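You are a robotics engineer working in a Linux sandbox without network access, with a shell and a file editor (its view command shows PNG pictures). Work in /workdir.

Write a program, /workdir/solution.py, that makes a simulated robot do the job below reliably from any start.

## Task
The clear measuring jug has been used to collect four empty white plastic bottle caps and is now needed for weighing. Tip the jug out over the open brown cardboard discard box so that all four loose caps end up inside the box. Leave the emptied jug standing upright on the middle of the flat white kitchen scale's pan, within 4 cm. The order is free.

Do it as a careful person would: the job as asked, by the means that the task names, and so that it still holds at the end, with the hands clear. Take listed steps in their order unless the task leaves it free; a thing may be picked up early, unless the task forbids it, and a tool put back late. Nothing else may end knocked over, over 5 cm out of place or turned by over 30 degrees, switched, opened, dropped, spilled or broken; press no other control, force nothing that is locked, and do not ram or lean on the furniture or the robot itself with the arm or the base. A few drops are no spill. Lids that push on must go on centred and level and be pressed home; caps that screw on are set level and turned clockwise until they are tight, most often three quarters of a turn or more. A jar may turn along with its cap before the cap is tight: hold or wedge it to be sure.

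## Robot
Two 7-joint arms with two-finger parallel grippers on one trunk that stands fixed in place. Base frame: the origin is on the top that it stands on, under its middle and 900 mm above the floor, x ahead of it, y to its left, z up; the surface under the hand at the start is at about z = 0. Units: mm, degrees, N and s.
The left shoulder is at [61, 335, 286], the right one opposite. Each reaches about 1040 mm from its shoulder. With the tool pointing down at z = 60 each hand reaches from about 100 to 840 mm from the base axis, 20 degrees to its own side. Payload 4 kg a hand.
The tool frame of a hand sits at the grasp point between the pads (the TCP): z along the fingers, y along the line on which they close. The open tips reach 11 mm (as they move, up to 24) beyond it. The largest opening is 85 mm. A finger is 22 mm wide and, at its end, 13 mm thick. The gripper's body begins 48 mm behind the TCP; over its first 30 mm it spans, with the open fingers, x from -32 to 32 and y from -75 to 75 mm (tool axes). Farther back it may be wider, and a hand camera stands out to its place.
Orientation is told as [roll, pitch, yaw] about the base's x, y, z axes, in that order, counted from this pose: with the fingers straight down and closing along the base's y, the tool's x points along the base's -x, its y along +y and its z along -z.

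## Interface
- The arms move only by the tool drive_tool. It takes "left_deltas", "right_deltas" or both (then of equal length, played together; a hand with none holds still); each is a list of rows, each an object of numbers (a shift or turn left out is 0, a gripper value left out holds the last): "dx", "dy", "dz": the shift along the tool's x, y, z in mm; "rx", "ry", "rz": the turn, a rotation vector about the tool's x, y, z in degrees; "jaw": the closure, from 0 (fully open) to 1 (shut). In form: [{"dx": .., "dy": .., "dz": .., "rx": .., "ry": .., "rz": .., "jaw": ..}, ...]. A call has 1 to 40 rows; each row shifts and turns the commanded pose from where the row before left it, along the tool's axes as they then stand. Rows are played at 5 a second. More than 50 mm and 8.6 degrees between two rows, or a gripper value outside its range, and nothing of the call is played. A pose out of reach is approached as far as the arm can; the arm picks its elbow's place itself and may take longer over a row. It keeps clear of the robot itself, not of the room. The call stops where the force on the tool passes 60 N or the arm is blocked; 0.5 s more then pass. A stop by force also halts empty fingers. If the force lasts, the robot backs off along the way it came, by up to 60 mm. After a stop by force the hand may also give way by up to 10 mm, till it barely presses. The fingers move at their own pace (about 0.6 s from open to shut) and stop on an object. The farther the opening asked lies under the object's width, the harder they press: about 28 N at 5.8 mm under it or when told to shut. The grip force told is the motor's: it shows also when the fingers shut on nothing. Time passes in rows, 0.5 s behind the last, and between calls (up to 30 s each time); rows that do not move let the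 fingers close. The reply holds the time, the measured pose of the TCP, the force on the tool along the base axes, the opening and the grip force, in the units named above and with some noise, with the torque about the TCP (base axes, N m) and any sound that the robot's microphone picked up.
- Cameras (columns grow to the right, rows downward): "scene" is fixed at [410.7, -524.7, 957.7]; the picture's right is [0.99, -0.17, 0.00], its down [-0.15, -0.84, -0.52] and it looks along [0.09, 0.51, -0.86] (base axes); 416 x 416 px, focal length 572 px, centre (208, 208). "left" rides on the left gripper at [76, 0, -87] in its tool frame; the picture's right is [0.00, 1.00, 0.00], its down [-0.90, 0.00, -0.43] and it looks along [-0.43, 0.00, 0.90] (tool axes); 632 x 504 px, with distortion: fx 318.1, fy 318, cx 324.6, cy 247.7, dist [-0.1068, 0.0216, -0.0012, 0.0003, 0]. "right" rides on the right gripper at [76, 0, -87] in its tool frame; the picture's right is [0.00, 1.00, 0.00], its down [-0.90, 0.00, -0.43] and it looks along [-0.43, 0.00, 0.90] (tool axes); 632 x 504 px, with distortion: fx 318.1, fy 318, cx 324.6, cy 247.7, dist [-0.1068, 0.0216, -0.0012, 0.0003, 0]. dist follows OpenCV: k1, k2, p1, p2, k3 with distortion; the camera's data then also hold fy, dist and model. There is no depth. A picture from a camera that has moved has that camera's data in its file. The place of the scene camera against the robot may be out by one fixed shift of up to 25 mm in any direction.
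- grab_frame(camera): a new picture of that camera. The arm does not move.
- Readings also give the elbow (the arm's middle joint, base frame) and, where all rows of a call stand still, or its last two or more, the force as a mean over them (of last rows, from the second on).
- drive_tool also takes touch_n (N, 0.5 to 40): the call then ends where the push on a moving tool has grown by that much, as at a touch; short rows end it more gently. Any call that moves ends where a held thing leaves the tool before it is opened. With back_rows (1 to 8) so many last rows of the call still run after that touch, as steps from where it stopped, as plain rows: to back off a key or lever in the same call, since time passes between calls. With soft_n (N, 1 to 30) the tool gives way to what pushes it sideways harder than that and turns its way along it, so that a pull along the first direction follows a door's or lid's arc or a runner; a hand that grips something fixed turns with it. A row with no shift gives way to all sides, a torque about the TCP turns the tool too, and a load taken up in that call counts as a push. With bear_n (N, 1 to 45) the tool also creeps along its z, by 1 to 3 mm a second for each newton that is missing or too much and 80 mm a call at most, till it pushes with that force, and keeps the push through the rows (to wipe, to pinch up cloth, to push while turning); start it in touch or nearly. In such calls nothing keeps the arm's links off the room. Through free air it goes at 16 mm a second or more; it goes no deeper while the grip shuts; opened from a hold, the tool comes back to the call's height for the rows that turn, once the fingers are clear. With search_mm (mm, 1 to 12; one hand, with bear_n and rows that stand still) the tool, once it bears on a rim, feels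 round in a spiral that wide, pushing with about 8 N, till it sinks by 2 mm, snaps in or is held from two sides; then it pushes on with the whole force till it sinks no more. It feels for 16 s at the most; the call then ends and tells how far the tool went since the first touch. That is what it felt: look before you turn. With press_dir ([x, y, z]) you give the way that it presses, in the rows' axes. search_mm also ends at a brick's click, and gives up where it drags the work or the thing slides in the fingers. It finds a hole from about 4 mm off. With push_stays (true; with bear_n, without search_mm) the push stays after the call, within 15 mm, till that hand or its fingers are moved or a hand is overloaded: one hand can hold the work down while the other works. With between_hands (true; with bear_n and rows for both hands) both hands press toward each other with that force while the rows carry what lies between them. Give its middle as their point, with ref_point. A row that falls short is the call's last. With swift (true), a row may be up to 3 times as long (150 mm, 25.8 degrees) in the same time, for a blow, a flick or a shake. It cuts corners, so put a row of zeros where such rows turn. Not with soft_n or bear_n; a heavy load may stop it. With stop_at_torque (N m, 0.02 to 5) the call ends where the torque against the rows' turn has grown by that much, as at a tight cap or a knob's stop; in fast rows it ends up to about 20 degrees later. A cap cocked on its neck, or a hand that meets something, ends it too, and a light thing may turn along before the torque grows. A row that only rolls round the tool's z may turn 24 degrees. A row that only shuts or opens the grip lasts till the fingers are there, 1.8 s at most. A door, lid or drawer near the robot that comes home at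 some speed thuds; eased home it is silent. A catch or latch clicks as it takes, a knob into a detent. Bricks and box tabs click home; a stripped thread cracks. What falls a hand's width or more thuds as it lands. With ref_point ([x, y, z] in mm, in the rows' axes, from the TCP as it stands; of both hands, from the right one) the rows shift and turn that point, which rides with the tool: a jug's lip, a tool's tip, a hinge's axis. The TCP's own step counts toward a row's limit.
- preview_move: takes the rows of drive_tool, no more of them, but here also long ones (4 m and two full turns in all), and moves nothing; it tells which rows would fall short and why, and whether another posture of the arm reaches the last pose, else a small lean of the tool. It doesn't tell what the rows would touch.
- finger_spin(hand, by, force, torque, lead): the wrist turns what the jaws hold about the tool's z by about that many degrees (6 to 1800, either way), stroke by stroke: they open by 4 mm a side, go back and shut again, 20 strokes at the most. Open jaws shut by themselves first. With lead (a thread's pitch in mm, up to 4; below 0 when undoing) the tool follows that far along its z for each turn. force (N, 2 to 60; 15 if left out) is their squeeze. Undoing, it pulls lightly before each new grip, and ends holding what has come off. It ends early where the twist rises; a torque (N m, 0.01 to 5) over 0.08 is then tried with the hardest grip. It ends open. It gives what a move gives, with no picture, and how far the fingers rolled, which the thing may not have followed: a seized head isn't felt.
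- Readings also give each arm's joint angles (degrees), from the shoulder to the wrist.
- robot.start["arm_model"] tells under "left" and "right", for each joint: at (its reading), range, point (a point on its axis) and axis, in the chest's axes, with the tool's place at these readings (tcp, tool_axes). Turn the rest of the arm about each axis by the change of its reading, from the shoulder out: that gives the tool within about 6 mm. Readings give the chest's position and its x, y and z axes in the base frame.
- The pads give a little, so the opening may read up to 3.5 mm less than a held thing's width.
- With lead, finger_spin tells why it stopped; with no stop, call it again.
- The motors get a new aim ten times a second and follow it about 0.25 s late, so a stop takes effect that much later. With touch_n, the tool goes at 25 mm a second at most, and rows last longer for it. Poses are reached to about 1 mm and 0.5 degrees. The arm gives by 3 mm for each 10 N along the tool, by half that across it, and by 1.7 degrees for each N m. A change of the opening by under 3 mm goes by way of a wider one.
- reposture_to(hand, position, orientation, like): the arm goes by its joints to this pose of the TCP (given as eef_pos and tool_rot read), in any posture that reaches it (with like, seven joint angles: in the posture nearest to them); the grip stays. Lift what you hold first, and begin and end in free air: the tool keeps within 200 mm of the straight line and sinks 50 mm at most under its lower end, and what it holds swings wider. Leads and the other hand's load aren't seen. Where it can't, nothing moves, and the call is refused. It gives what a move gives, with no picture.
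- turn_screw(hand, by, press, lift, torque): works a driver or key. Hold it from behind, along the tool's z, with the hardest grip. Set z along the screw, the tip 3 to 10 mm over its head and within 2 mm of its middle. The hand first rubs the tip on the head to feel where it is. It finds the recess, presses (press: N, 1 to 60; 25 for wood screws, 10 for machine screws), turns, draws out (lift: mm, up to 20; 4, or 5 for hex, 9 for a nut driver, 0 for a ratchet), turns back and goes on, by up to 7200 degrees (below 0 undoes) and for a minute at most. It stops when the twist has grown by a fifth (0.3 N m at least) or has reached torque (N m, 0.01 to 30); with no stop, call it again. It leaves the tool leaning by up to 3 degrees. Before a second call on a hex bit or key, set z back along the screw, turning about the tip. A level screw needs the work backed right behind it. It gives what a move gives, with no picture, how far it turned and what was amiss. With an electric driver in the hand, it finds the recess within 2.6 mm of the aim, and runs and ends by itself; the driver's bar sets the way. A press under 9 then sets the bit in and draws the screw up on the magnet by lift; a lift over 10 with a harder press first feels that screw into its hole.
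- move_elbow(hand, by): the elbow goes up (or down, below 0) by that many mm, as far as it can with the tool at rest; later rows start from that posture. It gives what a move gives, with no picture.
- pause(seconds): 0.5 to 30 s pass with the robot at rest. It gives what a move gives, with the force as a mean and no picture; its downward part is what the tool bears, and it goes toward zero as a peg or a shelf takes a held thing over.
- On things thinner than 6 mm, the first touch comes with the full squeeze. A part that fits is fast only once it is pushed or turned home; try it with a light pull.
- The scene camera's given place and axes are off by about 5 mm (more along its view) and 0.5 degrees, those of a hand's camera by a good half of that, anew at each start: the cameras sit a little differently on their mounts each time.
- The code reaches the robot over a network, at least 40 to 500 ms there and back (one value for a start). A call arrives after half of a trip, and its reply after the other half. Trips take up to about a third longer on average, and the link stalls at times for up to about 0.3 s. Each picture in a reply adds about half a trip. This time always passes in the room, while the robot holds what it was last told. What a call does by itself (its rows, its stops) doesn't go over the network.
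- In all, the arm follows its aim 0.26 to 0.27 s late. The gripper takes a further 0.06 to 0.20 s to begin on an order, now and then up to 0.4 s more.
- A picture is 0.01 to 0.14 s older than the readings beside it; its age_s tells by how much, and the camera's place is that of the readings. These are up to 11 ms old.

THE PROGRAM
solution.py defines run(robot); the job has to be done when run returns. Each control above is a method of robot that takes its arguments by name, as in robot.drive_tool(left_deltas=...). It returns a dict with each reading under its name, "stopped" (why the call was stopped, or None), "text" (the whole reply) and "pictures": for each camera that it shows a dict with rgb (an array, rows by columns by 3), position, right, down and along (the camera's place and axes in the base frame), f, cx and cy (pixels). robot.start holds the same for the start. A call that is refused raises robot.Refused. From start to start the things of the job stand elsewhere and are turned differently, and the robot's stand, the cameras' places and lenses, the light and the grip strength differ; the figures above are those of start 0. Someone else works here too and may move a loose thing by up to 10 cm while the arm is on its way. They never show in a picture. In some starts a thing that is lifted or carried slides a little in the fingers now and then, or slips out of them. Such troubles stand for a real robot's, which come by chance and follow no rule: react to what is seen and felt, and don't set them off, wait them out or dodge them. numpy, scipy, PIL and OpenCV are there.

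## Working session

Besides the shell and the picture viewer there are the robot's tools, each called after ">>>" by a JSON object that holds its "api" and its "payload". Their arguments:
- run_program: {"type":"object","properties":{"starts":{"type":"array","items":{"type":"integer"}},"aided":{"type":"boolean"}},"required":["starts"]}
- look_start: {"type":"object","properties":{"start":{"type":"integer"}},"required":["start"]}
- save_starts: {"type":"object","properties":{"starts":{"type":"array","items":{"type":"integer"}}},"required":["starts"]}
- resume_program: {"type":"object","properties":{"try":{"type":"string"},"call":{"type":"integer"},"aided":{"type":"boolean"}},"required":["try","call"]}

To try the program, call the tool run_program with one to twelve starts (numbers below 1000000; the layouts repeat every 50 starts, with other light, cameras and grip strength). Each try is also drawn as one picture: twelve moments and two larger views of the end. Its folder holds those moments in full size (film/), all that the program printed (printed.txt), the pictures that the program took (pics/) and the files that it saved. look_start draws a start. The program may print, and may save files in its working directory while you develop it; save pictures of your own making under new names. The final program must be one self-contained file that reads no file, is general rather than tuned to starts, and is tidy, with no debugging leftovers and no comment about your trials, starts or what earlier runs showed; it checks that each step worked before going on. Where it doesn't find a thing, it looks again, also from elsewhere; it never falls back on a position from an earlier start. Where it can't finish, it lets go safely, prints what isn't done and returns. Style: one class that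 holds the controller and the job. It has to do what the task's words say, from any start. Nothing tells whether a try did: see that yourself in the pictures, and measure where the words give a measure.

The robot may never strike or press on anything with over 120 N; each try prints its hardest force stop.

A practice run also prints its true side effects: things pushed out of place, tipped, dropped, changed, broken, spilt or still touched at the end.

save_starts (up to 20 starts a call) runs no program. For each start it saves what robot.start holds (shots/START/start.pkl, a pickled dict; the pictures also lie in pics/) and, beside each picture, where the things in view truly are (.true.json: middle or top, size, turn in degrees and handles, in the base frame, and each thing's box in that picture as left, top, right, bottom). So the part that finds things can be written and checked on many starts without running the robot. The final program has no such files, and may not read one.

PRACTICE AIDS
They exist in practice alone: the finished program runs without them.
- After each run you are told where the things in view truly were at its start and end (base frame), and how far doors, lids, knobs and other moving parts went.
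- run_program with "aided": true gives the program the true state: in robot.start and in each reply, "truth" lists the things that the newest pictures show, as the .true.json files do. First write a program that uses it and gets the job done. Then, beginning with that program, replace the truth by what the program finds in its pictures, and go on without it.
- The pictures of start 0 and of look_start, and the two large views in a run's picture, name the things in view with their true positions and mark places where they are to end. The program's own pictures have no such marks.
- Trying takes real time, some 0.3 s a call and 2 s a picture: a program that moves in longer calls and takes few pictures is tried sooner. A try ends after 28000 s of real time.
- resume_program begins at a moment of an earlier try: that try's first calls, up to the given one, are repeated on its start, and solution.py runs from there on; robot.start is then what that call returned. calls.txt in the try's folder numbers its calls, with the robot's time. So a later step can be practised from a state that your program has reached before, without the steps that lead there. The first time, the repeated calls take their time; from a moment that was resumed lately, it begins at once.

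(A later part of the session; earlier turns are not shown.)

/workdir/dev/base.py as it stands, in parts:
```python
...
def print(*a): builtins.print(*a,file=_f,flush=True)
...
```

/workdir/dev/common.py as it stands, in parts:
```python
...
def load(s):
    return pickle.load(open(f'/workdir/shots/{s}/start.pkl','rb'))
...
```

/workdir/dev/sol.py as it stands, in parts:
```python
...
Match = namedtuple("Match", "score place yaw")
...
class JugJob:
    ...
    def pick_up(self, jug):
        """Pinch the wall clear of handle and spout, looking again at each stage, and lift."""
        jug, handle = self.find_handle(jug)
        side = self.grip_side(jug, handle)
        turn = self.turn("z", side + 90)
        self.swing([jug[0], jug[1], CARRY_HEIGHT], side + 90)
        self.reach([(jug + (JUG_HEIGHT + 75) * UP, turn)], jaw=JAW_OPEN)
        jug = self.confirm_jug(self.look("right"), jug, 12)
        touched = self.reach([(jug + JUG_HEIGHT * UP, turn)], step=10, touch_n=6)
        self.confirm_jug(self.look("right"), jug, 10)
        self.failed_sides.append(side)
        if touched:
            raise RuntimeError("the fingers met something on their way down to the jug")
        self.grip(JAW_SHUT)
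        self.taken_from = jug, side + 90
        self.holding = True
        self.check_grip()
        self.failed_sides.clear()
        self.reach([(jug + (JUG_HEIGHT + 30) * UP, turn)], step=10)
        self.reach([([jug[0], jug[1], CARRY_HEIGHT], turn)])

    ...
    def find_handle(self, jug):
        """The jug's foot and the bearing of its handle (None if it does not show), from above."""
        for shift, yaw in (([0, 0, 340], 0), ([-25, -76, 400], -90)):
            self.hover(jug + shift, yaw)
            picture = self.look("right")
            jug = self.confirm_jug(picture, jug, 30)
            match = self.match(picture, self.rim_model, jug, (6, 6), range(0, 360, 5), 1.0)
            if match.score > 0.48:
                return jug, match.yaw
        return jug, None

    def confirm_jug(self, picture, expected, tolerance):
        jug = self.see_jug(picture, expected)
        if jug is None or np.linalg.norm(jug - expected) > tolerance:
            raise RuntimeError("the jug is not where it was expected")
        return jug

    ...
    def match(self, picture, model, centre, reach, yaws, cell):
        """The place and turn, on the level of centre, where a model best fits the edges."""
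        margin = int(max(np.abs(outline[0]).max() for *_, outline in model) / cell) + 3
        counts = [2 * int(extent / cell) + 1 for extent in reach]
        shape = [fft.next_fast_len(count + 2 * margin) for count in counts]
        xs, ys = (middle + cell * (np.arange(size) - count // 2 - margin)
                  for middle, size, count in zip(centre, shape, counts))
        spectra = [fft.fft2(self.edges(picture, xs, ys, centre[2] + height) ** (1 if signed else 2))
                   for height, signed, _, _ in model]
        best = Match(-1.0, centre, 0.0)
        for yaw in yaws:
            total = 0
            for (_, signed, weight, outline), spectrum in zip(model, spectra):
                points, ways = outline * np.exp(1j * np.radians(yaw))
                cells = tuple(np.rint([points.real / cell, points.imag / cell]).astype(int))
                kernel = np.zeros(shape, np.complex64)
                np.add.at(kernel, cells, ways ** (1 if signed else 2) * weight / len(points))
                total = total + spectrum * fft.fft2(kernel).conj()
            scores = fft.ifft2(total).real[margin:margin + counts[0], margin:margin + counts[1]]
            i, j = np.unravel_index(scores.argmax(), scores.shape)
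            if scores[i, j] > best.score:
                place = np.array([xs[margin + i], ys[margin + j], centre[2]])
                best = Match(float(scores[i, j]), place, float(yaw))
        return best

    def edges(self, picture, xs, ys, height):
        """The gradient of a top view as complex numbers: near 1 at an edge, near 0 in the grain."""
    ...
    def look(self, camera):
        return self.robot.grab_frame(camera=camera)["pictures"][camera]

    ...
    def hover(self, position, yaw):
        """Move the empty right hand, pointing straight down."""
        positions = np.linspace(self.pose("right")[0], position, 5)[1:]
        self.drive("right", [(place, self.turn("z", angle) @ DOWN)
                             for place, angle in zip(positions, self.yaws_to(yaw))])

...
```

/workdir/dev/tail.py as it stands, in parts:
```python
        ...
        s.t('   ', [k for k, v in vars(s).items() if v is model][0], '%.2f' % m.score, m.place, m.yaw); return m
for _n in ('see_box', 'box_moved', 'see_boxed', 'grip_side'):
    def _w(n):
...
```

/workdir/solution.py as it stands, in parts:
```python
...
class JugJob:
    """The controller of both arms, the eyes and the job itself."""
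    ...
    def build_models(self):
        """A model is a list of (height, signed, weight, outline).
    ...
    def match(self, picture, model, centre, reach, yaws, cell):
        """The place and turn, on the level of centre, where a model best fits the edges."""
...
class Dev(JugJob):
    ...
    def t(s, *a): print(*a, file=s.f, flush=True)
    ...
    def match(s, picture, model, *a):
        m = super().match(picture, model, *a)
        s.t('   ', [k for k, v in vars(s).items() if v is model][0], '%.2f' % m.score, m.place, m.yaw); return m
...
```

>>> {"api": "run_program", "payload": {"starts": [94,144,194,244,294,344,56,7063,10066,54], "aided": true}}

```text
start 94: the program ran to its end; ended at 22 s after 14 calls; force stops 0; side effects: none; picture: runs/026_start94/film.png
truly, at the start (base frame, mm): measuring jug middle [558.0, 29.0, 73.0], turned -89.0 degrees; delivery carton middle [504.0, 238.0, 75.0], turned 1.0 degrees; kitchen scale pan top [448.0, -205.0, 18.0], turned -90.0 degrees; bottle cap middle [538.0, 63.0, 12.0], turned 2.0 degrees; bottle cap middle [577.0, 64.0, 12.0], turned -1.0 degrees; bottle cap middle [539.0, 24.0, 12.0], turned -1.0 degrees; bottle cap middle [578.0, 25.0, 12.0], turned 2.0 degrees; bottle cap middle [444.0, -353.0, 190.0], turned -93.0 degrees; bottle cap middle [515.0, -347.0, 190.0], turned -90.0 degrees; bottle cap middle [445.0, 475.0, 196.0], turned -80.0 degrees; clear ticket flap middle [233.0, 95.0, -3.0], turned to -0.0 degrees (shut 0.0, open 105.0); bottle cap middle [524.0, 478.0, 196.0], turned -110.0 degrees; bottle cap middle [588.0, -356.0, 190.0], turned -88.0 degrees; price ticket middle [270.0, 77.0, -25.0], turned -90.0 degrees; bottle cap middle [442.0, -452.0, 190.0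], turned -92.0 degrees
truly, at the end (base frame, mm): measuring jug middle [558.0, 29.0, 73.0], turned -89.0 degrees; delivery carton middle [504.0, 238.0, 75.0], turned 1.0 degrees; kitchen scale pan top [448.0, -205.0, 18.0], turned -90.0 degrees; bottle cap middle [538.0, 63.0, 12.0], turned 2.0 degrees; bottle cap middle [577.0, 64.0, 12.0], turned -1.0 degrees; bottle cap middle [539.0, 24.0, 12.0], turned -1.0 degrees; bottle cap middle [578.0, 25.0, 12.0], turned 2.0 degrees; bottle cap middle [515.0, -347.0, 190.0], turned -90.0 degrees; bottle cap middle [588.0, -356.0, 190.0], turned -88.0 degrees; bottle cap middle [444.0, -353.0, 190.0], turned -93.0 degrees; green power key middle [345.0, 646.0, 320.0], slid to -0.0 (shut 0.0, open 4.0); kitchen scale middle [430.0, -205.0, 9.0], turned -90.0 degrees; green tea bottle middle [515.0, -347.0, 97.0], turned -90.0 degrees; bottle cap middle [445.0, 475.0, 196.0], turned -80.0 degrees; green tea bottle middle [588.0, -356.0, 97.0], turned -88.0 degrees; green tea bottle middle [444.0, -353.0, 97.0], turned -93.0 degrees
truly, parts that move: clear ticket flap turns from 0 (shut) to 105 (open) degrees: -0 at the start, -0 to -0 on the way, -0 at the end; green power key slides from 0 (shut) to 4 (open) mm: -0 at the start, -0 to -0 on the way, -0 at the end

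start 144: the program ran to its end; ended at 20 s after 14 calls; force stops 0; side effects: none; picture: runs/026_start144/film.png
truly, at the start (base frame, mm): measuring jug middle [558.0, 29.0, 73.0], turned -89.0 degrees; delivery carton middle [504.0, 238.0, 75.0], turned 1.0 degrees; kitchen scale pan top [448.0, -205.0, 18.0], turned -90.0 degrees; bottle cap middle [538.0, 63.0, 12.0], turned 2.0 degrees; bottle cap middle [577.0, 64.0, 12.0], turned -1.0 degrees; bottle cap middle [539.0, 24.0, 12.0], turned -1.0 degrees; bottle cap middle [578.0, 25.0, 12.0], turned 2.0 degrees; bottle cap middle [444.0, -353.0, 190.0], turned -93.0 degrees; bottle cap middle [515.0, -347.0, 190.0], turned -90.0 degrees; bottle cap middle [445.0, 475.0, 196.0], turned -80.0 degrees; bottle cap middle [588.0, -356.0, 190.0], turned -88.0 degrees; bottle cap middle [442.0, -452.0, 190.0], turned -92.0 degrees; bottle cap middle [524.0, 478.0, 196.0], turned -110.0 degrees; green tea bottle middle [444.0, -353.0, 97.0], turned -93.0 degrees; kitchen scale middle [430.0, -205.0, 9.0], turned -90.0 degrees; kitchen scale tare button middle [344.0, -260.0, 19.0], slid to -0.0 (shut 0.0, open 2.0)
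truly, at the end (base frame, mm): measuring jug middle [558.0, 29.0, 73.0], turned -89.0 degrees; delivery carton middle [504.0, 238.0, 75.0], turned 1.0 degrees; kitchen scale pan top [448.0, -205.0, 18.0], turned -90.0 degrees; bottle cap middle [538.0, 63.0, 12.0], turned 2.0 degrees; bottle cap middle [577.0, 64.0, 12.0], turned -1.0 degrees; bottle cap middle [539.0, 24.0, 12.0], turned -1.0 degrees; bottle cap middle [578.0, 25.0, 12.0], turned 2.0 degrees; bottle cap middle [515.0, -347.0, 190.0], turned -90.0 degrees; bottle cap middle [588.0, -356.0, 190.0], turned -88.0 degrees; bottle cap middle [444.0, -353.0, 190.0], turned -93.0 degrees; green power key middle [345.0, 646.0, 320.0], slid to -0.0 (shut 0.0, open 4.0); kitchen scale middle [430.0, -205.0, 9.0], turned -90.0 degrees; bottle cap middle [445.0, 475.0, 196.0], turned -80.0 degrees; green tea bottle middle [515.0, -347.0, 97.0], turned -90.0 degrees; green tea bottle middle [588.0, -356.0, 97.0], turned -88.0 degrees; green tea bottle middle [444.0, -353.0, 97.0], turned -93.0 degrees
truly, parts that move: kitchen scale tare button slides from 0 (shut) to 2 (open) mm: -0 at the start, -0 to -0 on the way, -0 at the end; green power key slides from 0 (shut) to 4 (open) mm: -0 at the start, -0 to -0 on the way, -0 at the end; clear ticket flap turns from 0 (shut) to 105 (open) degrees: -0 at the start, -0 to -0 on the way, -0 at the end

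start 194: the program ran to its end; ended at 22 s after 14 calls; force stops 0; side effects: none; picture: runs/026_start194/film.png
truly, at the start (base frame, mm): measuring jug middle [558.0, 29.0, 73.0], turned -89.0 degrees; delivery carton middle [504.0, 238.0, 75.0], turned 1.0 degrees; kitchen scale pan top [448.0, -205.0, 18.0], turned -90.0 degrees; bottle cap middle [538.0, 63.0, 12.0], turned 2.0 degrees; bottle cap middle [577.0, 64.0, 12.0], turned -1.0 degrees; bottle cap middle [539.0, 24.0, 12.0], turned -1.0 degrees; bottle cap middle [578.0, 25.0, 12.0], turned 2.0 degrees; bottle cap middle [444.0, -353.0, 190.0], turned -93.0 degrees; bottle cap middle [515.0, -347.0, 190.0], turned -90.0 degrees; bottle cap middle [445.0, 475.0, 196.0], turned -80.0 degrees; bottle cap middle [588.0, -356.0, 190.0], turned -88.0 degrees; kitchen scale middle [430.0, -205.0, 9.0], turned -90.0 degrees; clear ticket flap middle [233.0, 95.0, -3.0], turned to -0.0 degrees (shut 0.0, open 105.0); bottle cap middle [524.0, 478.0, 196.0], turned -110.0 degrees; kitchen scale tare button middle [344.0, -260.0, 19.0], slid to -0.0 (shut 0.0, open 2.0); green tea bottle middle [444.0, -353.0, 97.0], turned -93.0 degrees
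truly, at the end (base frame, mm): measuring jug middle [558.0, 29.0, 73.0], turned -89.0 degrees; delivery carton middle [504.0, 238.0, 75.0], turned 1.0 degrees; kitchen scale pan top [448.0, -205.0, 18.0], turned -90.0 degrees; bottle cap middle [538.0, 63.0, 12.0], turned 2.0 degrees; bottle cap middle [577.0, 64.0, 12.0], turned -1.0 degrees; bottle cap middle [539.0, 24.0, 12.0], turned -1.0 degrees; bottle cap middle [578.0, 25.0, 12.0], turned 2.0 degrees; bottle cap middle [515.0, -347.0, 190.0], turned -90.0 degrees; bottle cap middle [588.0, -356.0, 190.0], turned -88.0 degrees; bottle cap middle [444.0, -353.0, 190.0], turned -93.0 degrees; green power key middle [345.0, 646.0, 320.0], slid to -0.0 (shut 0.0, open 4.0); kitchen scale middle [430.0, -205.0, 9.0], turned -90.0 degrees; green tea bottle middle [515.0, -347.0, 97.0], turned -90.0 degrees; bottle cap middle [445.0, 475.0, 196.0], turned -80.0 degrees; green tea bottle middle [588.0, -356.0, 97.0], turned -88.0 degrees; green tea bottle middle [444.0, -353.0, 97.0], turned -93.0 degrees
truly, parts that move: clear ticket flap turns from 0 (shut) to 105 (open) degrees: -0 at the start, -0 to -0 on the way, -0 at the end; kitchen scale tare button slides from 0 (shut) to 2 (open) mm: -0 at the start, -0 to -0 on the way, -0 at the end; green power key slides from 0 (shut) to 4 (open) mm: -0 at the start, -0 to -0 on the way, -0 at the end

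start 244: the program ran to its end; ended at 20 s after 14 calls; force stops 0; side effects: none; picture: runs/026_start244/film.png
truly, at the start (base frame, mm): measuring jug middle [558.0, 29.0, 73.0], turned -89.0 degrees; delivery carton middle [504.0, 238.0, 75.0], turned 1.0 degrees; kitchen scale pan top [448.0, -205.0, 18.0], turned -90.0 degrees; bottle cap middle [538.0, 63.0, 12.0], turned 2.0 degrees; bottle cap middle [577.0, 64.0, 12.0], turned -1.0 degrees; bottle cap middle [539.0, 24.0, 12.0], turned -1.0 degrees; bottle cap middle [578.0, 25.0, 12.0], turned 2.0 degrees; bottle cap middle [444.0, -353.0, 190.0], turned -93.0 degrees; bottle cap middle [445.0, 475.0, 196.0], turned -80.0 degrees; bottle cap middle [515.0, -347.0, 190.0], turned -90.0 degrees; bottle cap middle [524.0, 478.0, 196.0], turned -110.0 degrees; bottle cap middle [588.0, -356.0, 190.0], turned -88.0 degrees; kitchen scale middle [430.0, -205.0, 9.0], turned -90.0 degrees; clear ticket flap middle [233.0, 95.0, -3.0], turned to -0.0 degrees (shut 0.0, open 105.0); kitchen scale tare button middle [344.0, -260.0, 19.0], slid to -0.0 (shut 0.0, open 2.0); green tea bottle middle [444.0, -353.0, 97.0], turned -93.0 degrees
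truly, at the end (base frame, mm): measuring jug middle [558.0, 29.0, 73.0], turned -89.0 degrees; delivery carton middle [504.0, 238.0, 75.0], turned 1.0 degrees; kitchen scale pan top [448.0, -205.0, 18.0], turned -90.0 degrees; bottle cap middle [538.0, 63.0, 12.0], turned 2.0 degrees; bottle cap middle [577.0, 64.0, 12.0], turned -1.0 degrees; bottle cap middle [539.0, 24.0, 12.0], turned -1.0 degrees; bottle cap middle [578.0, 25.0, 12.0], turned 2.0 degrees; bottle cap middle [515.0, -347.0, 190.0], turned -90.0 degrees; bottle cap middle [588.0, -356.0, 190.0], turned -88.0 degrees; bottle cap middle [444.0, -353.0, 190.0], turned -93.0 degrees; green power key middle [345.0, 646.0, 320.0], slid to -0.0 (shut 0.0, open 4.0); kitchen scale middle [430.0, -205.0, 9.0], turned -90.0 degrees; bottle cap middle [445.0, 475.0, 196.0], turned -80.0 degrees; green tea bottle middle [515.0, -347.0, 97.0], turned -90.0 degrees; green tea bottle middle [588.0, -356.0, 97.0], turned -88.0 degrees; green tea bottle middle [444.0, -353.0, 97.0], turned -93.0 degrees
truly, parts that move: clear ticket flap turns from 0 (shut) to 105 (open) degrees: -0 at the start, -0 to -0 on the way, -0 at the end; kitchen scale tare button slides from 0 (shut) to 2 (open) mm: -0 at the start, -0 to -0 on the way, -0 at the end; green power key slides from 0 (shut) to 4 (open) mm: -0 at the start, -0 to -0 on the way, -0 at the end

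start 294: the program ran to its end; ended at 22 s after 14 calls; force stops 0; side effects: none; picture: runs/026_start294/film.png
truly, at the start (base frame, mm): measuring jug middle [558.0, 29.0, 73.0], turned -89.0 degrees; delivery carton middle [504.0, 238.0, 75.0], turned 1.0 degrees; kitchen scale pan top [448.0, -205.0, 18.0], turned -90.0 degrees; bottle cap middle [538.0, 63.0, 12.0], turned 2.0 degrees; bottle cap middle [577.0, 64.0, 12.0], turned -1.0 degrees; bottle cap middle [539.0, 24.0, 12.0], turned -1.0 degrees; bottle cap middle [578.0, 25.0, 12.0], turned 2.0 degrees; bottle cap middle [444.0, -353.0, 190.0], turned -93.0 degrees; bottle cap middle [515.0, -347.0, 190.0], turned -90.0 degrees; bottle cap middle [588.0, -356.0, 190.0], turned -88.0 degrees; bottle cap middle [442.0, -452.0, 190.0], turned -92.0 degrees; green tea bottle middle [444.0, -353.0, 97.0], turned -93.0 degrees; kitchen scale tare button middle [344.0, -260.0, 19.0], slid to -0.0 (shut 0.0, open 2.0); kitchen scale middle [430.0, -205.0, 9.0], turned -90.0 degrees; bottle cap middle [445.0, 475.0, 196.0], turned -80.0 degrees; bottle cap middle [515.0, -454.0, 190.0], turned -89.0 degrees
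truly, at the end (base frame, mm): measuring jug middle [558.0, 29.0, 73.0], turned -89.0 degrees; delivery carton middle [504.0, 238.0, 75.0], turned 1.0 degrees; kitchen scale pan top [448.0, -205.0, 18.0], turned -90.0 degrees; bottle cap middle [538.0, 63.0, 12.0], turned 2.0 degrees; bottle cap middle [577.0, 64.0, 12.0], turned -1.0 degrees; bottle cap middle [539.0, 24.0, 12.0], turned -1.0 degrees; bottle cap middle [578.0, 25.0, 12.0], turned 2.0 degrees; bottle cap middle [515.0, -347.0, 190.0], turned -90.0 degrees; bottle cap middle [588.0, -356.0, 190.0], turned -88.0 degrees; bottle cap middle [444.0, -353.0, 190.0], turned -93.0 degrees; green power key middle [345.0, 646.0, 320.0], slid to -0.0 (shut 0.0, open 4.0); kitchen scale middle [430.0, -205.0, 9.0], turned -90.0 degrees; green tea bottle middle [515.0, -347.0, 97.0], turned -90.0 degrees; bottle cap middle [445.0, 475.0, 196.0], turned -80.0 degrees; green tea bottle middle [588.0, -356.0, 97.0], turned -88.0 degrees; green tea bottle middle [444.0, -353.0, 97.0], turned -93.0 degrees
truly, parts that move: kitchen scale tare button slides from 0 (shut) to 2 (open) mm: -0 at the start, -0 to -0 on the way, -0 at the end; green power key slides from 0 (shut) to 4 (open) mm: -0 at the start, -0 to -0 on the way, -0 at the end; clear ticket flap turns from 0 (shut) to 105 (open) degrees: -0 at the start, -0 to -0 on the way, -0 at the end

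start 344: the program ran to its end; ended at 21 s after 14 calls; force stops 0; side effects: none; picture: runs/026_start344/film.png
truly, at the start (base frame, mm): measuring jug middle [558.0, 29.0, 73.0], turned -89.0 degrees; delivery carton middle [504.0, 238.0, 75.0], turned 1.0 degrees; kitchen scale pan top [448.0, -205.0, 18.0], turned -90.0 degrees; bottle cap middle [538.0, 63.0, 12.0], turned 2.0 degrees; bottle cap middle [577.0, 64.0, 12.0], turned -1.0 degrees; bottle cap middle [539.0, 24.0, 12.0], turned -1.0 degrees; bottle cap middle [578.0, 25.0, 12.0], turned 2.0 degrees; bottle cap middle [444.0, -353.0, 190.0], turned -93.0 degrees; bottle cap middle [515.0, -347.0, 190.0], turned -90.0 degrees; bottle cap middle [445.0, 475.0, 196.0], turned -80.0 degrees; bottle cap middle [588.0, -356.0, 190.0], turned -88.0 degrees; bottle cap middle [442.0, -452.0, 190.0], turned -92.0 degrees
truly, at the end (base frame, mm): measuring jug middle [558.0, 29.0, 73.0], turned -89.0 degrees; delivery carton middle [504.0, 238.0, 75.0], turned 1.0 degrees; kitchen scale pan top [448.0, -205.0, 18.0], turned -90.0 degrees; bottle cap middle [538.0, 63.0, 12.0], turned 2.0 degrees; bottle cap middle [577.0, 64.0, 12.0], turned -1.0 degrees; bottle cap middle [539.0, 24.0, 12.0], turned -1.0 degrees; bottle cap middle [578.0, 25.0, 12.0], turned 2.0 degrees; bottle cap middle [515.0, -347.0, 190.0], turned -90.0 degrees; bottle cap middle [588.0, -356.0, 190.0], turned -88.0 degrees; bottle cap middle [444.0, -353.0, 190.0], turned -93.0 degrees; green power key middle [345.0, 646.0, 320.0], slid to -0.0 (shut 0.0, open 4.0); kitchen scale middle [430.0, -205.0, 9.0], turned -90.0 degrees; green tea bottle middle [515.0, -347.0, 97.0], turned -90.0 degrees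; bottle cap middle [445.0, 475.0, 196.0], turned -80.0 degrees; green tea bottle middle [588.0, -356.0, 97.0], turned -88.0 degrees; green tea bottle middle [444.0, -353.0, 97.0], turned -93.0 degrees
truly, parts that move: green power key slides from 0 (shut) to 4 (open) mm: -0 at the start, -0 to -0 on the way, -0 at the end; clear ticket flap turns from 0 (shut) to 105 (open) degrees: -0 at the start, -0 to -0 on the way, -0 at the end

start 56: the program ran to its end; ended at 24 s after 14 calls; force stops 0; side effects: none; picture: runs/026_start56/film.png
truly, at the start (base frame, mm): measuring jug middle [560.0, 0.0, 73.0], turned 12.0 degrees; delivery carton middle [512.0, 248.0, 75.0], turned -90.0 degrees; kitchen scale pan top [498.0, -205.0, 18.0], turned -90.0 degrees; bottle cap middle [531.0, -26.0, 12.0], turned 104.0 degrees; bottle cap middle [523.0, 12.0, 12.0], turned 100.0 degrees; bottle cap middle [569.0, -18.0, 12.0], turned 100.0 degrees; bottle cap middle [561.0, 20.0, 12.0], turned 103.0 degrees; bottle cap middle [494.0, -353.0, 190.0], turned -93.0 degrees; bottle cap middle [565.0, -347.0, 190.0], turned -90.0 degrees; kitchen scale tare button middle [394.0, -260.0, 19.0], slid to -0.0 (shut 0.0, open 2.0); bottle cap middle [492.0, -452.0, 190.0], turned -92.0 degrees; green tea bottle middle [494.0, -353.0, 97.0], turned -93.0 degrees; kitchen scale middle [480.0, -205.0, 9.0], turned -90.0 degrees; bottle cap middle [638.0, -356.0, 190.0], turned -88.0 degrees; bottle cap middle [495.0, 475.0, 196.0], turned -80.0 degrees; price ticket middle [320.0, -188.0, -25.0], turned -90.0 degrees
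truly, at the end (base frame, mm): measuring jug middle [560.0, 0.0, 73.0], turned 12.0 degrees; delivery carton middle [512.0, 248.0, 75.0], turned -90.0 degrees; kitchen scale pan top [498.0, -205.0, 18.0], turned -90.0 degrees; bottle cap middle [531.0, -26.0, 12.0], turned 104.0 degrees; bottle cap middle [523.0, 12.0, 12.0], turned 100.0 degrees; bottle cap middle [569.0, -18.0, 12.0], turned 100.0 degrees; bottle cap middle [561.0, 20.0, 12.0], turned 103.0 degrees; bottle cap middle [565.0, -347.0, 190.0], turned -90.0 degrees; bottle cap middle [494.0, -353.0, 190.0], turned -93.0 degrees; bottle cap middle [638.0, -356.0, 190.0], turned -88.0 degrees; kitchen scale middle [480.0, -205.0, 9.0], turned -90.0 degrees; green tea bottle middle [565.0, -347.0, 97.0], turned -90.0 degrees; green tea bottle middle [494.0, -353.0, 97.0], turned -93.0 degrees; green power key middle [395.0, 646.0, 320.0], slid to -0.0 (shut 0.0, open 4.0); kitchen scale tare button middle [394.0, -260.0, 19.0], slid to -0.0 (shut 0.0, open 2.0); green tea bottle middle [638.0, -356.0, 97.0], turned -88.0 degrees
truly, parts that move: kitchen scale tare button slides from 0 (shut) to 2 (open) mm: -0 at the start, -0 to -0 on the way, -0 at the end; green power key slides from 0 (shut) to 4 (open) mm: -0 at the start, -0 to -0 on the way, -0 at the end; clear ticket flap turns from 0 (shut) to 105 (open) degrees: -0 at the start, -0 to -0 on the way, -0 at the end

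start 7063: the program ran to its end; ended at 22 s after 14 calls; force stops 0; side effects: none; picture: runs/026_start7063/film.png
truly, at the start (base frame, mm): measuring jug middle [472.0, -51.0, 73.0], turned 23.0 degrees; delivery carton middle [362.0, 214.0, 75.0], turned 12.0 degrees; kitchen scale pan top [398.0, -255.0, 18.0], turned -90.0 degrees; bottle cap middle [449.0, -83.0, 12.0], turned 114.0 degrees; bottle cap middle [433.0, -47.0, 12.0], turned 111.0 degrees; bottle cap middle [485.0, -67.0, 12.0], turned 111.0 degrees; bottle cap middle [469.0, -31.0, 12.0], turned 114.0 degrees; bottle cap middle [394.0, -403.0, 190.0], turned -93.0 degrees; bottle cap middle [465.0, -397.0, 190.0], turned -90.0 degrees; bottle cap middle [395.0, 425.0, 196.0], turned -80.0 degrees; bottle cap middle [538.0, -406.0, 190.0], turned -88.0 degrees; bottle cap middle [474.0, 428.0, 196.0], turned -110.0 degrees; bottle cap middle [392.0, -502.0, 190.0], turned -92.0 degrees; green tea bottle middle [394.0, -403.0, 97.0], turned -93.0 degrees; bottle cap middle [465.0, -504.0, 190.0], turned -89.0 degrees; kitchen scale middle [380.0, -255.0, 9.0], turned -90.0 degrees
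truly, at the end (base frame, mm): measuring jug middle [472.0, -51.0, 73.0], turned 23.0 degrees; delivery carton middle [362.0, 214.0, 75.0], turned 12.0 degrees; kitchen scale pan top [398.0, -255.0, 18.0], turned -90.0 degrees; bottle cap middle [449.0, -83.0, 12.0], turned 114.0 degrees; bottle cap middle [433.0, -47.0, 12.0], turned 111.0 degrees; bottle cap middle [485.0, -67.0, 12.0], turned 111.0 degrees; bottle cap middle [469.0, -31.0, 12.0], turned 114.0 degrees; bottle cap middle [465.0, -397.0, 190.0], turned -90.0 degrees; bottle cap middle [394.0, -403.0, 190.0], turned -93.0 degrees; bottle cap middle [538.0, -406.0, 190.0], turned -88.0 degrees; green power key middle [295.0, 596.0, 320.0], slid to -0.0 (shut 0.0, open 4.0); kitchen scale middle [380.0, -255.0, 9.0], turned -90.0 degrees; green tea bottle middle [465.0, -397.0, 97.0], turned -90.0 degrees; green tea bottle middle [394.0, -403.0, 97.0], turned -93.0 degrees; bottle cap middle [395.0, 425.0, 196.0], turned -80.0 degrees; green tea bottle middle [538.0, -406.0, 97.0], turned -88.0 degrees
truly, parts that move: green power key slides from 0 (shut) to 4 (open) mm: -0 at the start, -0 to -0 on the way, -0 at the end; clear ticket flap turns from 0 (shut) to 105 (open) degrees: -0 at the start, -0 to -0 on the way, -0 at the end

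start 10066: the program ran to its end; ended at 27 s after 14 calls; force stops 0; side effects: none; picture: runs/026_start10066/film.png
truly, at the start (base frame, mm): measuring jug middle [590.0, 5.0, 73.0], turned -6.0 degrees; delivery carton middle [481.0, 241.0, 75.0], turned 23.0 degrees; kitchen scale pan top [498.0, -205.0, 18.0], turned -90.0 degrees; bottle cap middle [554.0, -10.0, 12.0], turned 85.0 degrees; bottle cap middle [558.0, 29.0, 12.0], turned 82.0 degrees; bottle cap middle [592.0, -15.0, 12.0], turned 82.0 degrees; bottle cap middle [597.0, 24.0, 12.0], turned 85.0 degrees; bottle cap middle [494.0, -353.0, 190.0], turned -93.0 degrees; bottle cap middle [565.0, -347.0, 190.0], turned -90.0 degrees; bottle cap middle [495.0, 475.0, 196.0], turned -80.0 degrees; bottle cap middle [492.0, -452.0, 190.0], turned -92.0 degrees; bottle cap middle [638.0, -356.0, 190.0], turned -88.0 degrees
truly, at the end (base frame, mm): measuring jug middle [590.0, 5.0, 73.0], turned -6.0 degrees; delivery carton middle [481.0, 241.0, 75.0], turned 23.0 degrees; kitchen scale pan top [498.0, -205.0, 18.0], turned -90.0 degrees; bottle cap middle [554.0, -10.0, 12.0], turned 85.0 degrees; bottle cap middle [558.0, 29.0, 12.0], turned 82.0 degrees; bottle cap middle [592.0, -15.0, 12.0], turned 82.0 degrees; bottle cap middle [597.0, 24.0, 12.0], turned 85.0 degrees; bottle cap middle [565.0, -347.0, 190.0], turned -90.0 degrees; bottle cap middle [494.0, -353.0, 190.0], turned -93.0 degrees; bottle cap middle [638.0, -356.0, 190.0], turned -88.0 degrees; kitchen scale middle [480.0, -205.0, 9.0], turned -90.0 degrees; green power key middle [395.0, 646.0, 320.0], slid to -0.0 (shut 0.0, open 4.0); green tea bottle middle [565.0, -347.0, 97.0], turned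 -90.0 degrees; green tea bottle middle [494.0, -353.0, 97.0], turned -93.0 degrees; green tea bottle middle [638.0, -356.0, 97.0], turned -88.0 degrees; kitchen scale tare button middle [394.0, -260.0, 19.0], slid to -0.0 (shut 0.0, open 2.0)
truly, parts that move: green power key slides from 0 (shut) to 4 (open) mm: -0 at the start, -0 to -0 on the way, -0 at the end; clear ticket flap turns from 0 (shut) to 105 (open) degrees: -0 at the start, -0 to -0 on the way, -0 at the end; kitchen scale tare button slides from 0 (shut) to 2 (open) mm: -0 at the start, -0 to -0 on the way, -0 at the end

start 54: the program ran to its end; ended at 21 s after 14 calls; force stops 0; side effects: none; picture: runs/026_start54/film.png
truly, at the start (base frame, mm): measuring jug middle [508.0, 69.0, 73.0], turned -178.0 degrees; delivery carton middle [512.0, 298.0, 75.0], turned -90.0 degrees; kitchen scale pan top [498.0, -155.0, 18.0], turned -90.0 degrees; bottle cap middle [541.0, 90.0, 12.0], turned -86.0 degrees; bottle cap middle [543.0, 51.0, 12.0], turned -89.0 degrees; bottle cap middle [502.0, 89.0, 12.0], turned -89.0 degrees; bottle cap middle [504.0, 50.0, 12.0], turned -87.0 degrees; bottle cap middle [494.0, -303.0, 190.0], turned -93.0 degrees; bottle cap middle [565.0, -297.0, 190.0], turned -90.0 degrees; bottle cap middle [495.0, 525.0, 196.0], turned -80.0 degrees
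truly, at the end (base frame, mm): measuring jug middle [508.0, 69.0, 73.0], turned -178.0 degrees; delivery carton middle [512.0, 298.0, 75.0], turned -90.0 degrees; kitchen scale pan top [498.0, -155.0, 18.0], turned -90.0 degrees; bottle cap middle [541.0, 90.0, 12.0], turned -86.0 degrees; bottle cap middle [543.0, 51.0, 12.0], turned -89.0 degrees; bottle cap middle [502.0, 89.0, 12.0], turned -89.0 degrees; bottle cap middle [504.0, 50.0, 12.0], turned -87.0 degrees; bottle cap middle [494.0, -303.0, 190.0], turned -93.0 degrees; bottle cap middle [565.0, -297.0, 190.0], turned -90.0 degrees; kitchen scale middle [480.0, -155.0, 9.0], turned -90.0 degrees; bottle cap middle [638.0, -306.0, 190.0], turned -88.0 degrees; green tea bottle middle [494.0, -303.0, 97.0], turned -93.0 degrees; kitchen scale tare button middle [394.0, -210.0, 19.0], slid to -0.0 (shut 0.0, open 2.0); green tea bottle middle [565.0, -297.0, 97.0], turned -90.0 degrees; green tea bottle middle [638.0, -306.0, 97.0], turned -88.0 degrees; green power key middle [395.0, 696.0, 320.0], slid to -0.0 (shut 0.0, open 4.0)
truly, parts that move: green power key slides from 0 (shut) to 4 (open) mm: -0 at the start, -0 to -0 on the way, -0 at the end; kitchen scale tare button slides from 0 (shut) to 2 (open) mm: -0 at the start, -0 to -0 on the way, -0 at the end; clear ticket flap turns from 0 (shut) to 105 (open) degrees: -0 at the start, -0 to -0 on the way, -0 at the end
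```

```bash
cd /workdir/dev; cp sol_v3.py ../solution.py; cat > t26.py <<'E'
import glob,pickle,numpy as np,sol
from multiprocessing import Pool
j=sol.JugJob.__new__(sol.JugJob); j.build_models()
Y=np.arange(0,360,5)
def one(d):
    jug,V=pickle.load(open(d+'/hv.pkl','rb')); P=[]
    ty=[t['yaw'] for p,T in V for t in (T if isinstance(T,list) else T['things']) if t['name']=='measuring jug'][0]
    for p,T in V:
        c=j.match(p,j.jug_model,jug,(30,30),range(0,90,10),1.5).place
        P.append([j.match(p,j.rim_model,c,(6,6),[y],1.0).score for y in Y])
    return d[8:],ty,np.array(P)
if __name__=='__main__':
    with Pool(4) as Q: R=Q.map(one,sorted(glob.glob('../runs/026_*')))
    pickle.dump(R,open('t26.pkl','wb'))
    for d,ty,P in R:
        near=np.abs((Y-ty+180)%360-180)<=12
        print(f'{d:16}',' | '.join(f'{p[near].max():.2f}/{p[~near].max():.2f}' for p in P),' || 1+3',' '.join(f'{p[near].max():.2f}/{p[~near].max():.2f}' for p in [(P[1]+P[3])/2,(P[1]+P[4])/2,(P[0]+P[1])/2,(P[1]+P[2])/2]))
E
time python t26.py
```

```text
026_start10066   0.57/0.49 | 0.49/0.42 | 0.44/0.39 | 0.38/0.39 | 0.39/0.37  || 1+3 0.43/0.34 0.43/0.35 0.53/0.33 0.47/0.40
026_start144     0.45/0.41 | 0.47/0.49 | 0.50/0.47 | 0.57/0.38 | 0.62/0.38  || 1+3 0.52/0.32 0.54/0.36 0.40/0.33 0.48/0.46
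026_start194     0.49/0.41 | 0.44/0.51 | 0.51/0.48 | 0.63/0.40 | 0.63/0.41  || 1+3 0.54/0.34 0.54/0.38 0.40/0.34 0.48/0.48
026_start244     0.43/0.43 | 0.44/0.52 | 0.50/0.48 | 0.61/0.36 | 0.63/0.41  || 1+3 0.53/0.33 0.54/0.38 0.41/0.34 0.47/0.50
026_start294     0.43/0.37 | 0.49/0.48 | 0.53/0.47 | 0.57/0.34 | 0.60/0.40  || 1+3 0.53/0.32 0.55/0.35 0.40/0.31 0.51/0.47
026_start344     0.48/0.40 | 0.46/0.49 | 0.53/0.49 | 0.65/0.36 | 0.62/0.41  || 1+3 0.56/0.32 0.54/0.38 0.47/0.33 0.50/0.47
026_start54      0.39/0.21 | 0.51/0.26 | 0.54/0.26 | 0.64/0.33 | 0.64/0.34  || 1+3 0.58/0.30 0.58/0.30 0.45/0.23 0.53/0.26
026_start56      0.28/0.34 | 0.26/0.30 | 0.26/0.30 | 0.57/0.29 | 0.51/0.34  || 1+3 0.41/0.28 0.36/0.28 0.26/0.28 0.25/0.30
026_start7063    0.47/0.48 | 0.49/0.47 | 0.52/0.48 | 0.71/0.45 | 0.63/0.48  || 1+3 0.55/0.43 0.51/0.44 0.42/0.39 0.50/0.47
026_start94      0.42/0.35 | 0.52/0.47 | 0.53/0.48 | 0.62/0.35 | 0.61/0.39  || 1+3 0.57/0.33 0.56/0.36 0.45/0.33 0.52/0.48
real	1m35.491s
user	2m58.049s
sys	0m0.249s
```

```bash
cd /workdir/dev; python - <<'E'
s=open('sol.py').read()
def rep(a,b):
    global s
    assert s.count(a)==1,a
    s=s.replace(a,b)
rep('''        """The jug's foot and the bearing of its handle (None if it does not show), from above."""
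        for shift, yaw in (([0, 0, 340], 0), ([-25, -76, 400], -90)):
            self.hover(jug + shift, yaw)
            picture = self.look("right")
            jug = self.confirm_jug(picture, jug, 30)
            match = self.match(picture, self.rim_model, jug, (6, 6), range(0, 360, 5), 1.0)
            if match.score > 0.48:
                return jug, match.yaw
        return jug, None
''','''        """The jug's foot and the bearing of its handle (None if it does not show), from above.

        An edge behind the clear jug can pass for the handle, but hardly in two views at once.
        """
        bearings, scores = range(0, 360, 5), []
        for shift, yaw in (([-25, -76, 400], -90), ([0, 0, 340], 0)):
            self.hover(jug + shift, yaw)
            picture = self.look("right")
            jug = self.confirm_jug(picture, jug, 30)
            matches = self.matches(picture, self.rim_model, jug, (6, 6), bearings, 1.0)
            scores.append([match.score for match in matches])
        scores = np.mean(scores, axis=0)
        return jug, (bearings[scores.argmax()] if scores.max() > 0.35 else None)
''')
rep('''        """The place and turn, on the level of centre, where a model best fits the edges."""
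''','''        """The place and turn, on the level of centre, where a model best fits the edges."""
        matches = self.matches(picture, model, centre, reach, yaws, cell)
        return max(matches, key=lambda match: match.score)

    def matches(self, picture, model, centre, reach, yaws, cell):
        """The model's best fit at each of these turns."""
''')
rep('''        best = Match(-1.0, centre, 0.0)
''','')
rep('''            if scores[i, j] > best.score:
                place = np.array([xs[margin + i], ys[margin + j], centre[2]])
                best = Match(float(scores[i, j]), place, float(yaw))
        return best
''','''            place = np.array([xs[margin + i], ys[margin + j], centre[2]])
            yield Match(float(scores[i, j]), place, float(yaw))
''')
rep('''jug = self.confirm_jug(self.look("right"), jug, 12)''','''jug = self.confirm_jug(self.look("right"), jug, 20)''')
open('sol.py','w').write(s)
t=open('tail.py').read()
t=t.replace("('see_box', 'box_moved', 'see_boxed', 'grip_side')","('see_box', 'box_moved', 'see_boxed', 'grip_side', 'find_handle')")
open('tail.py','w').write(t)
E
awk 'length>100' sol.py; cat sol.py tail.py > ../solution.py
```

```text
(no output)
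```

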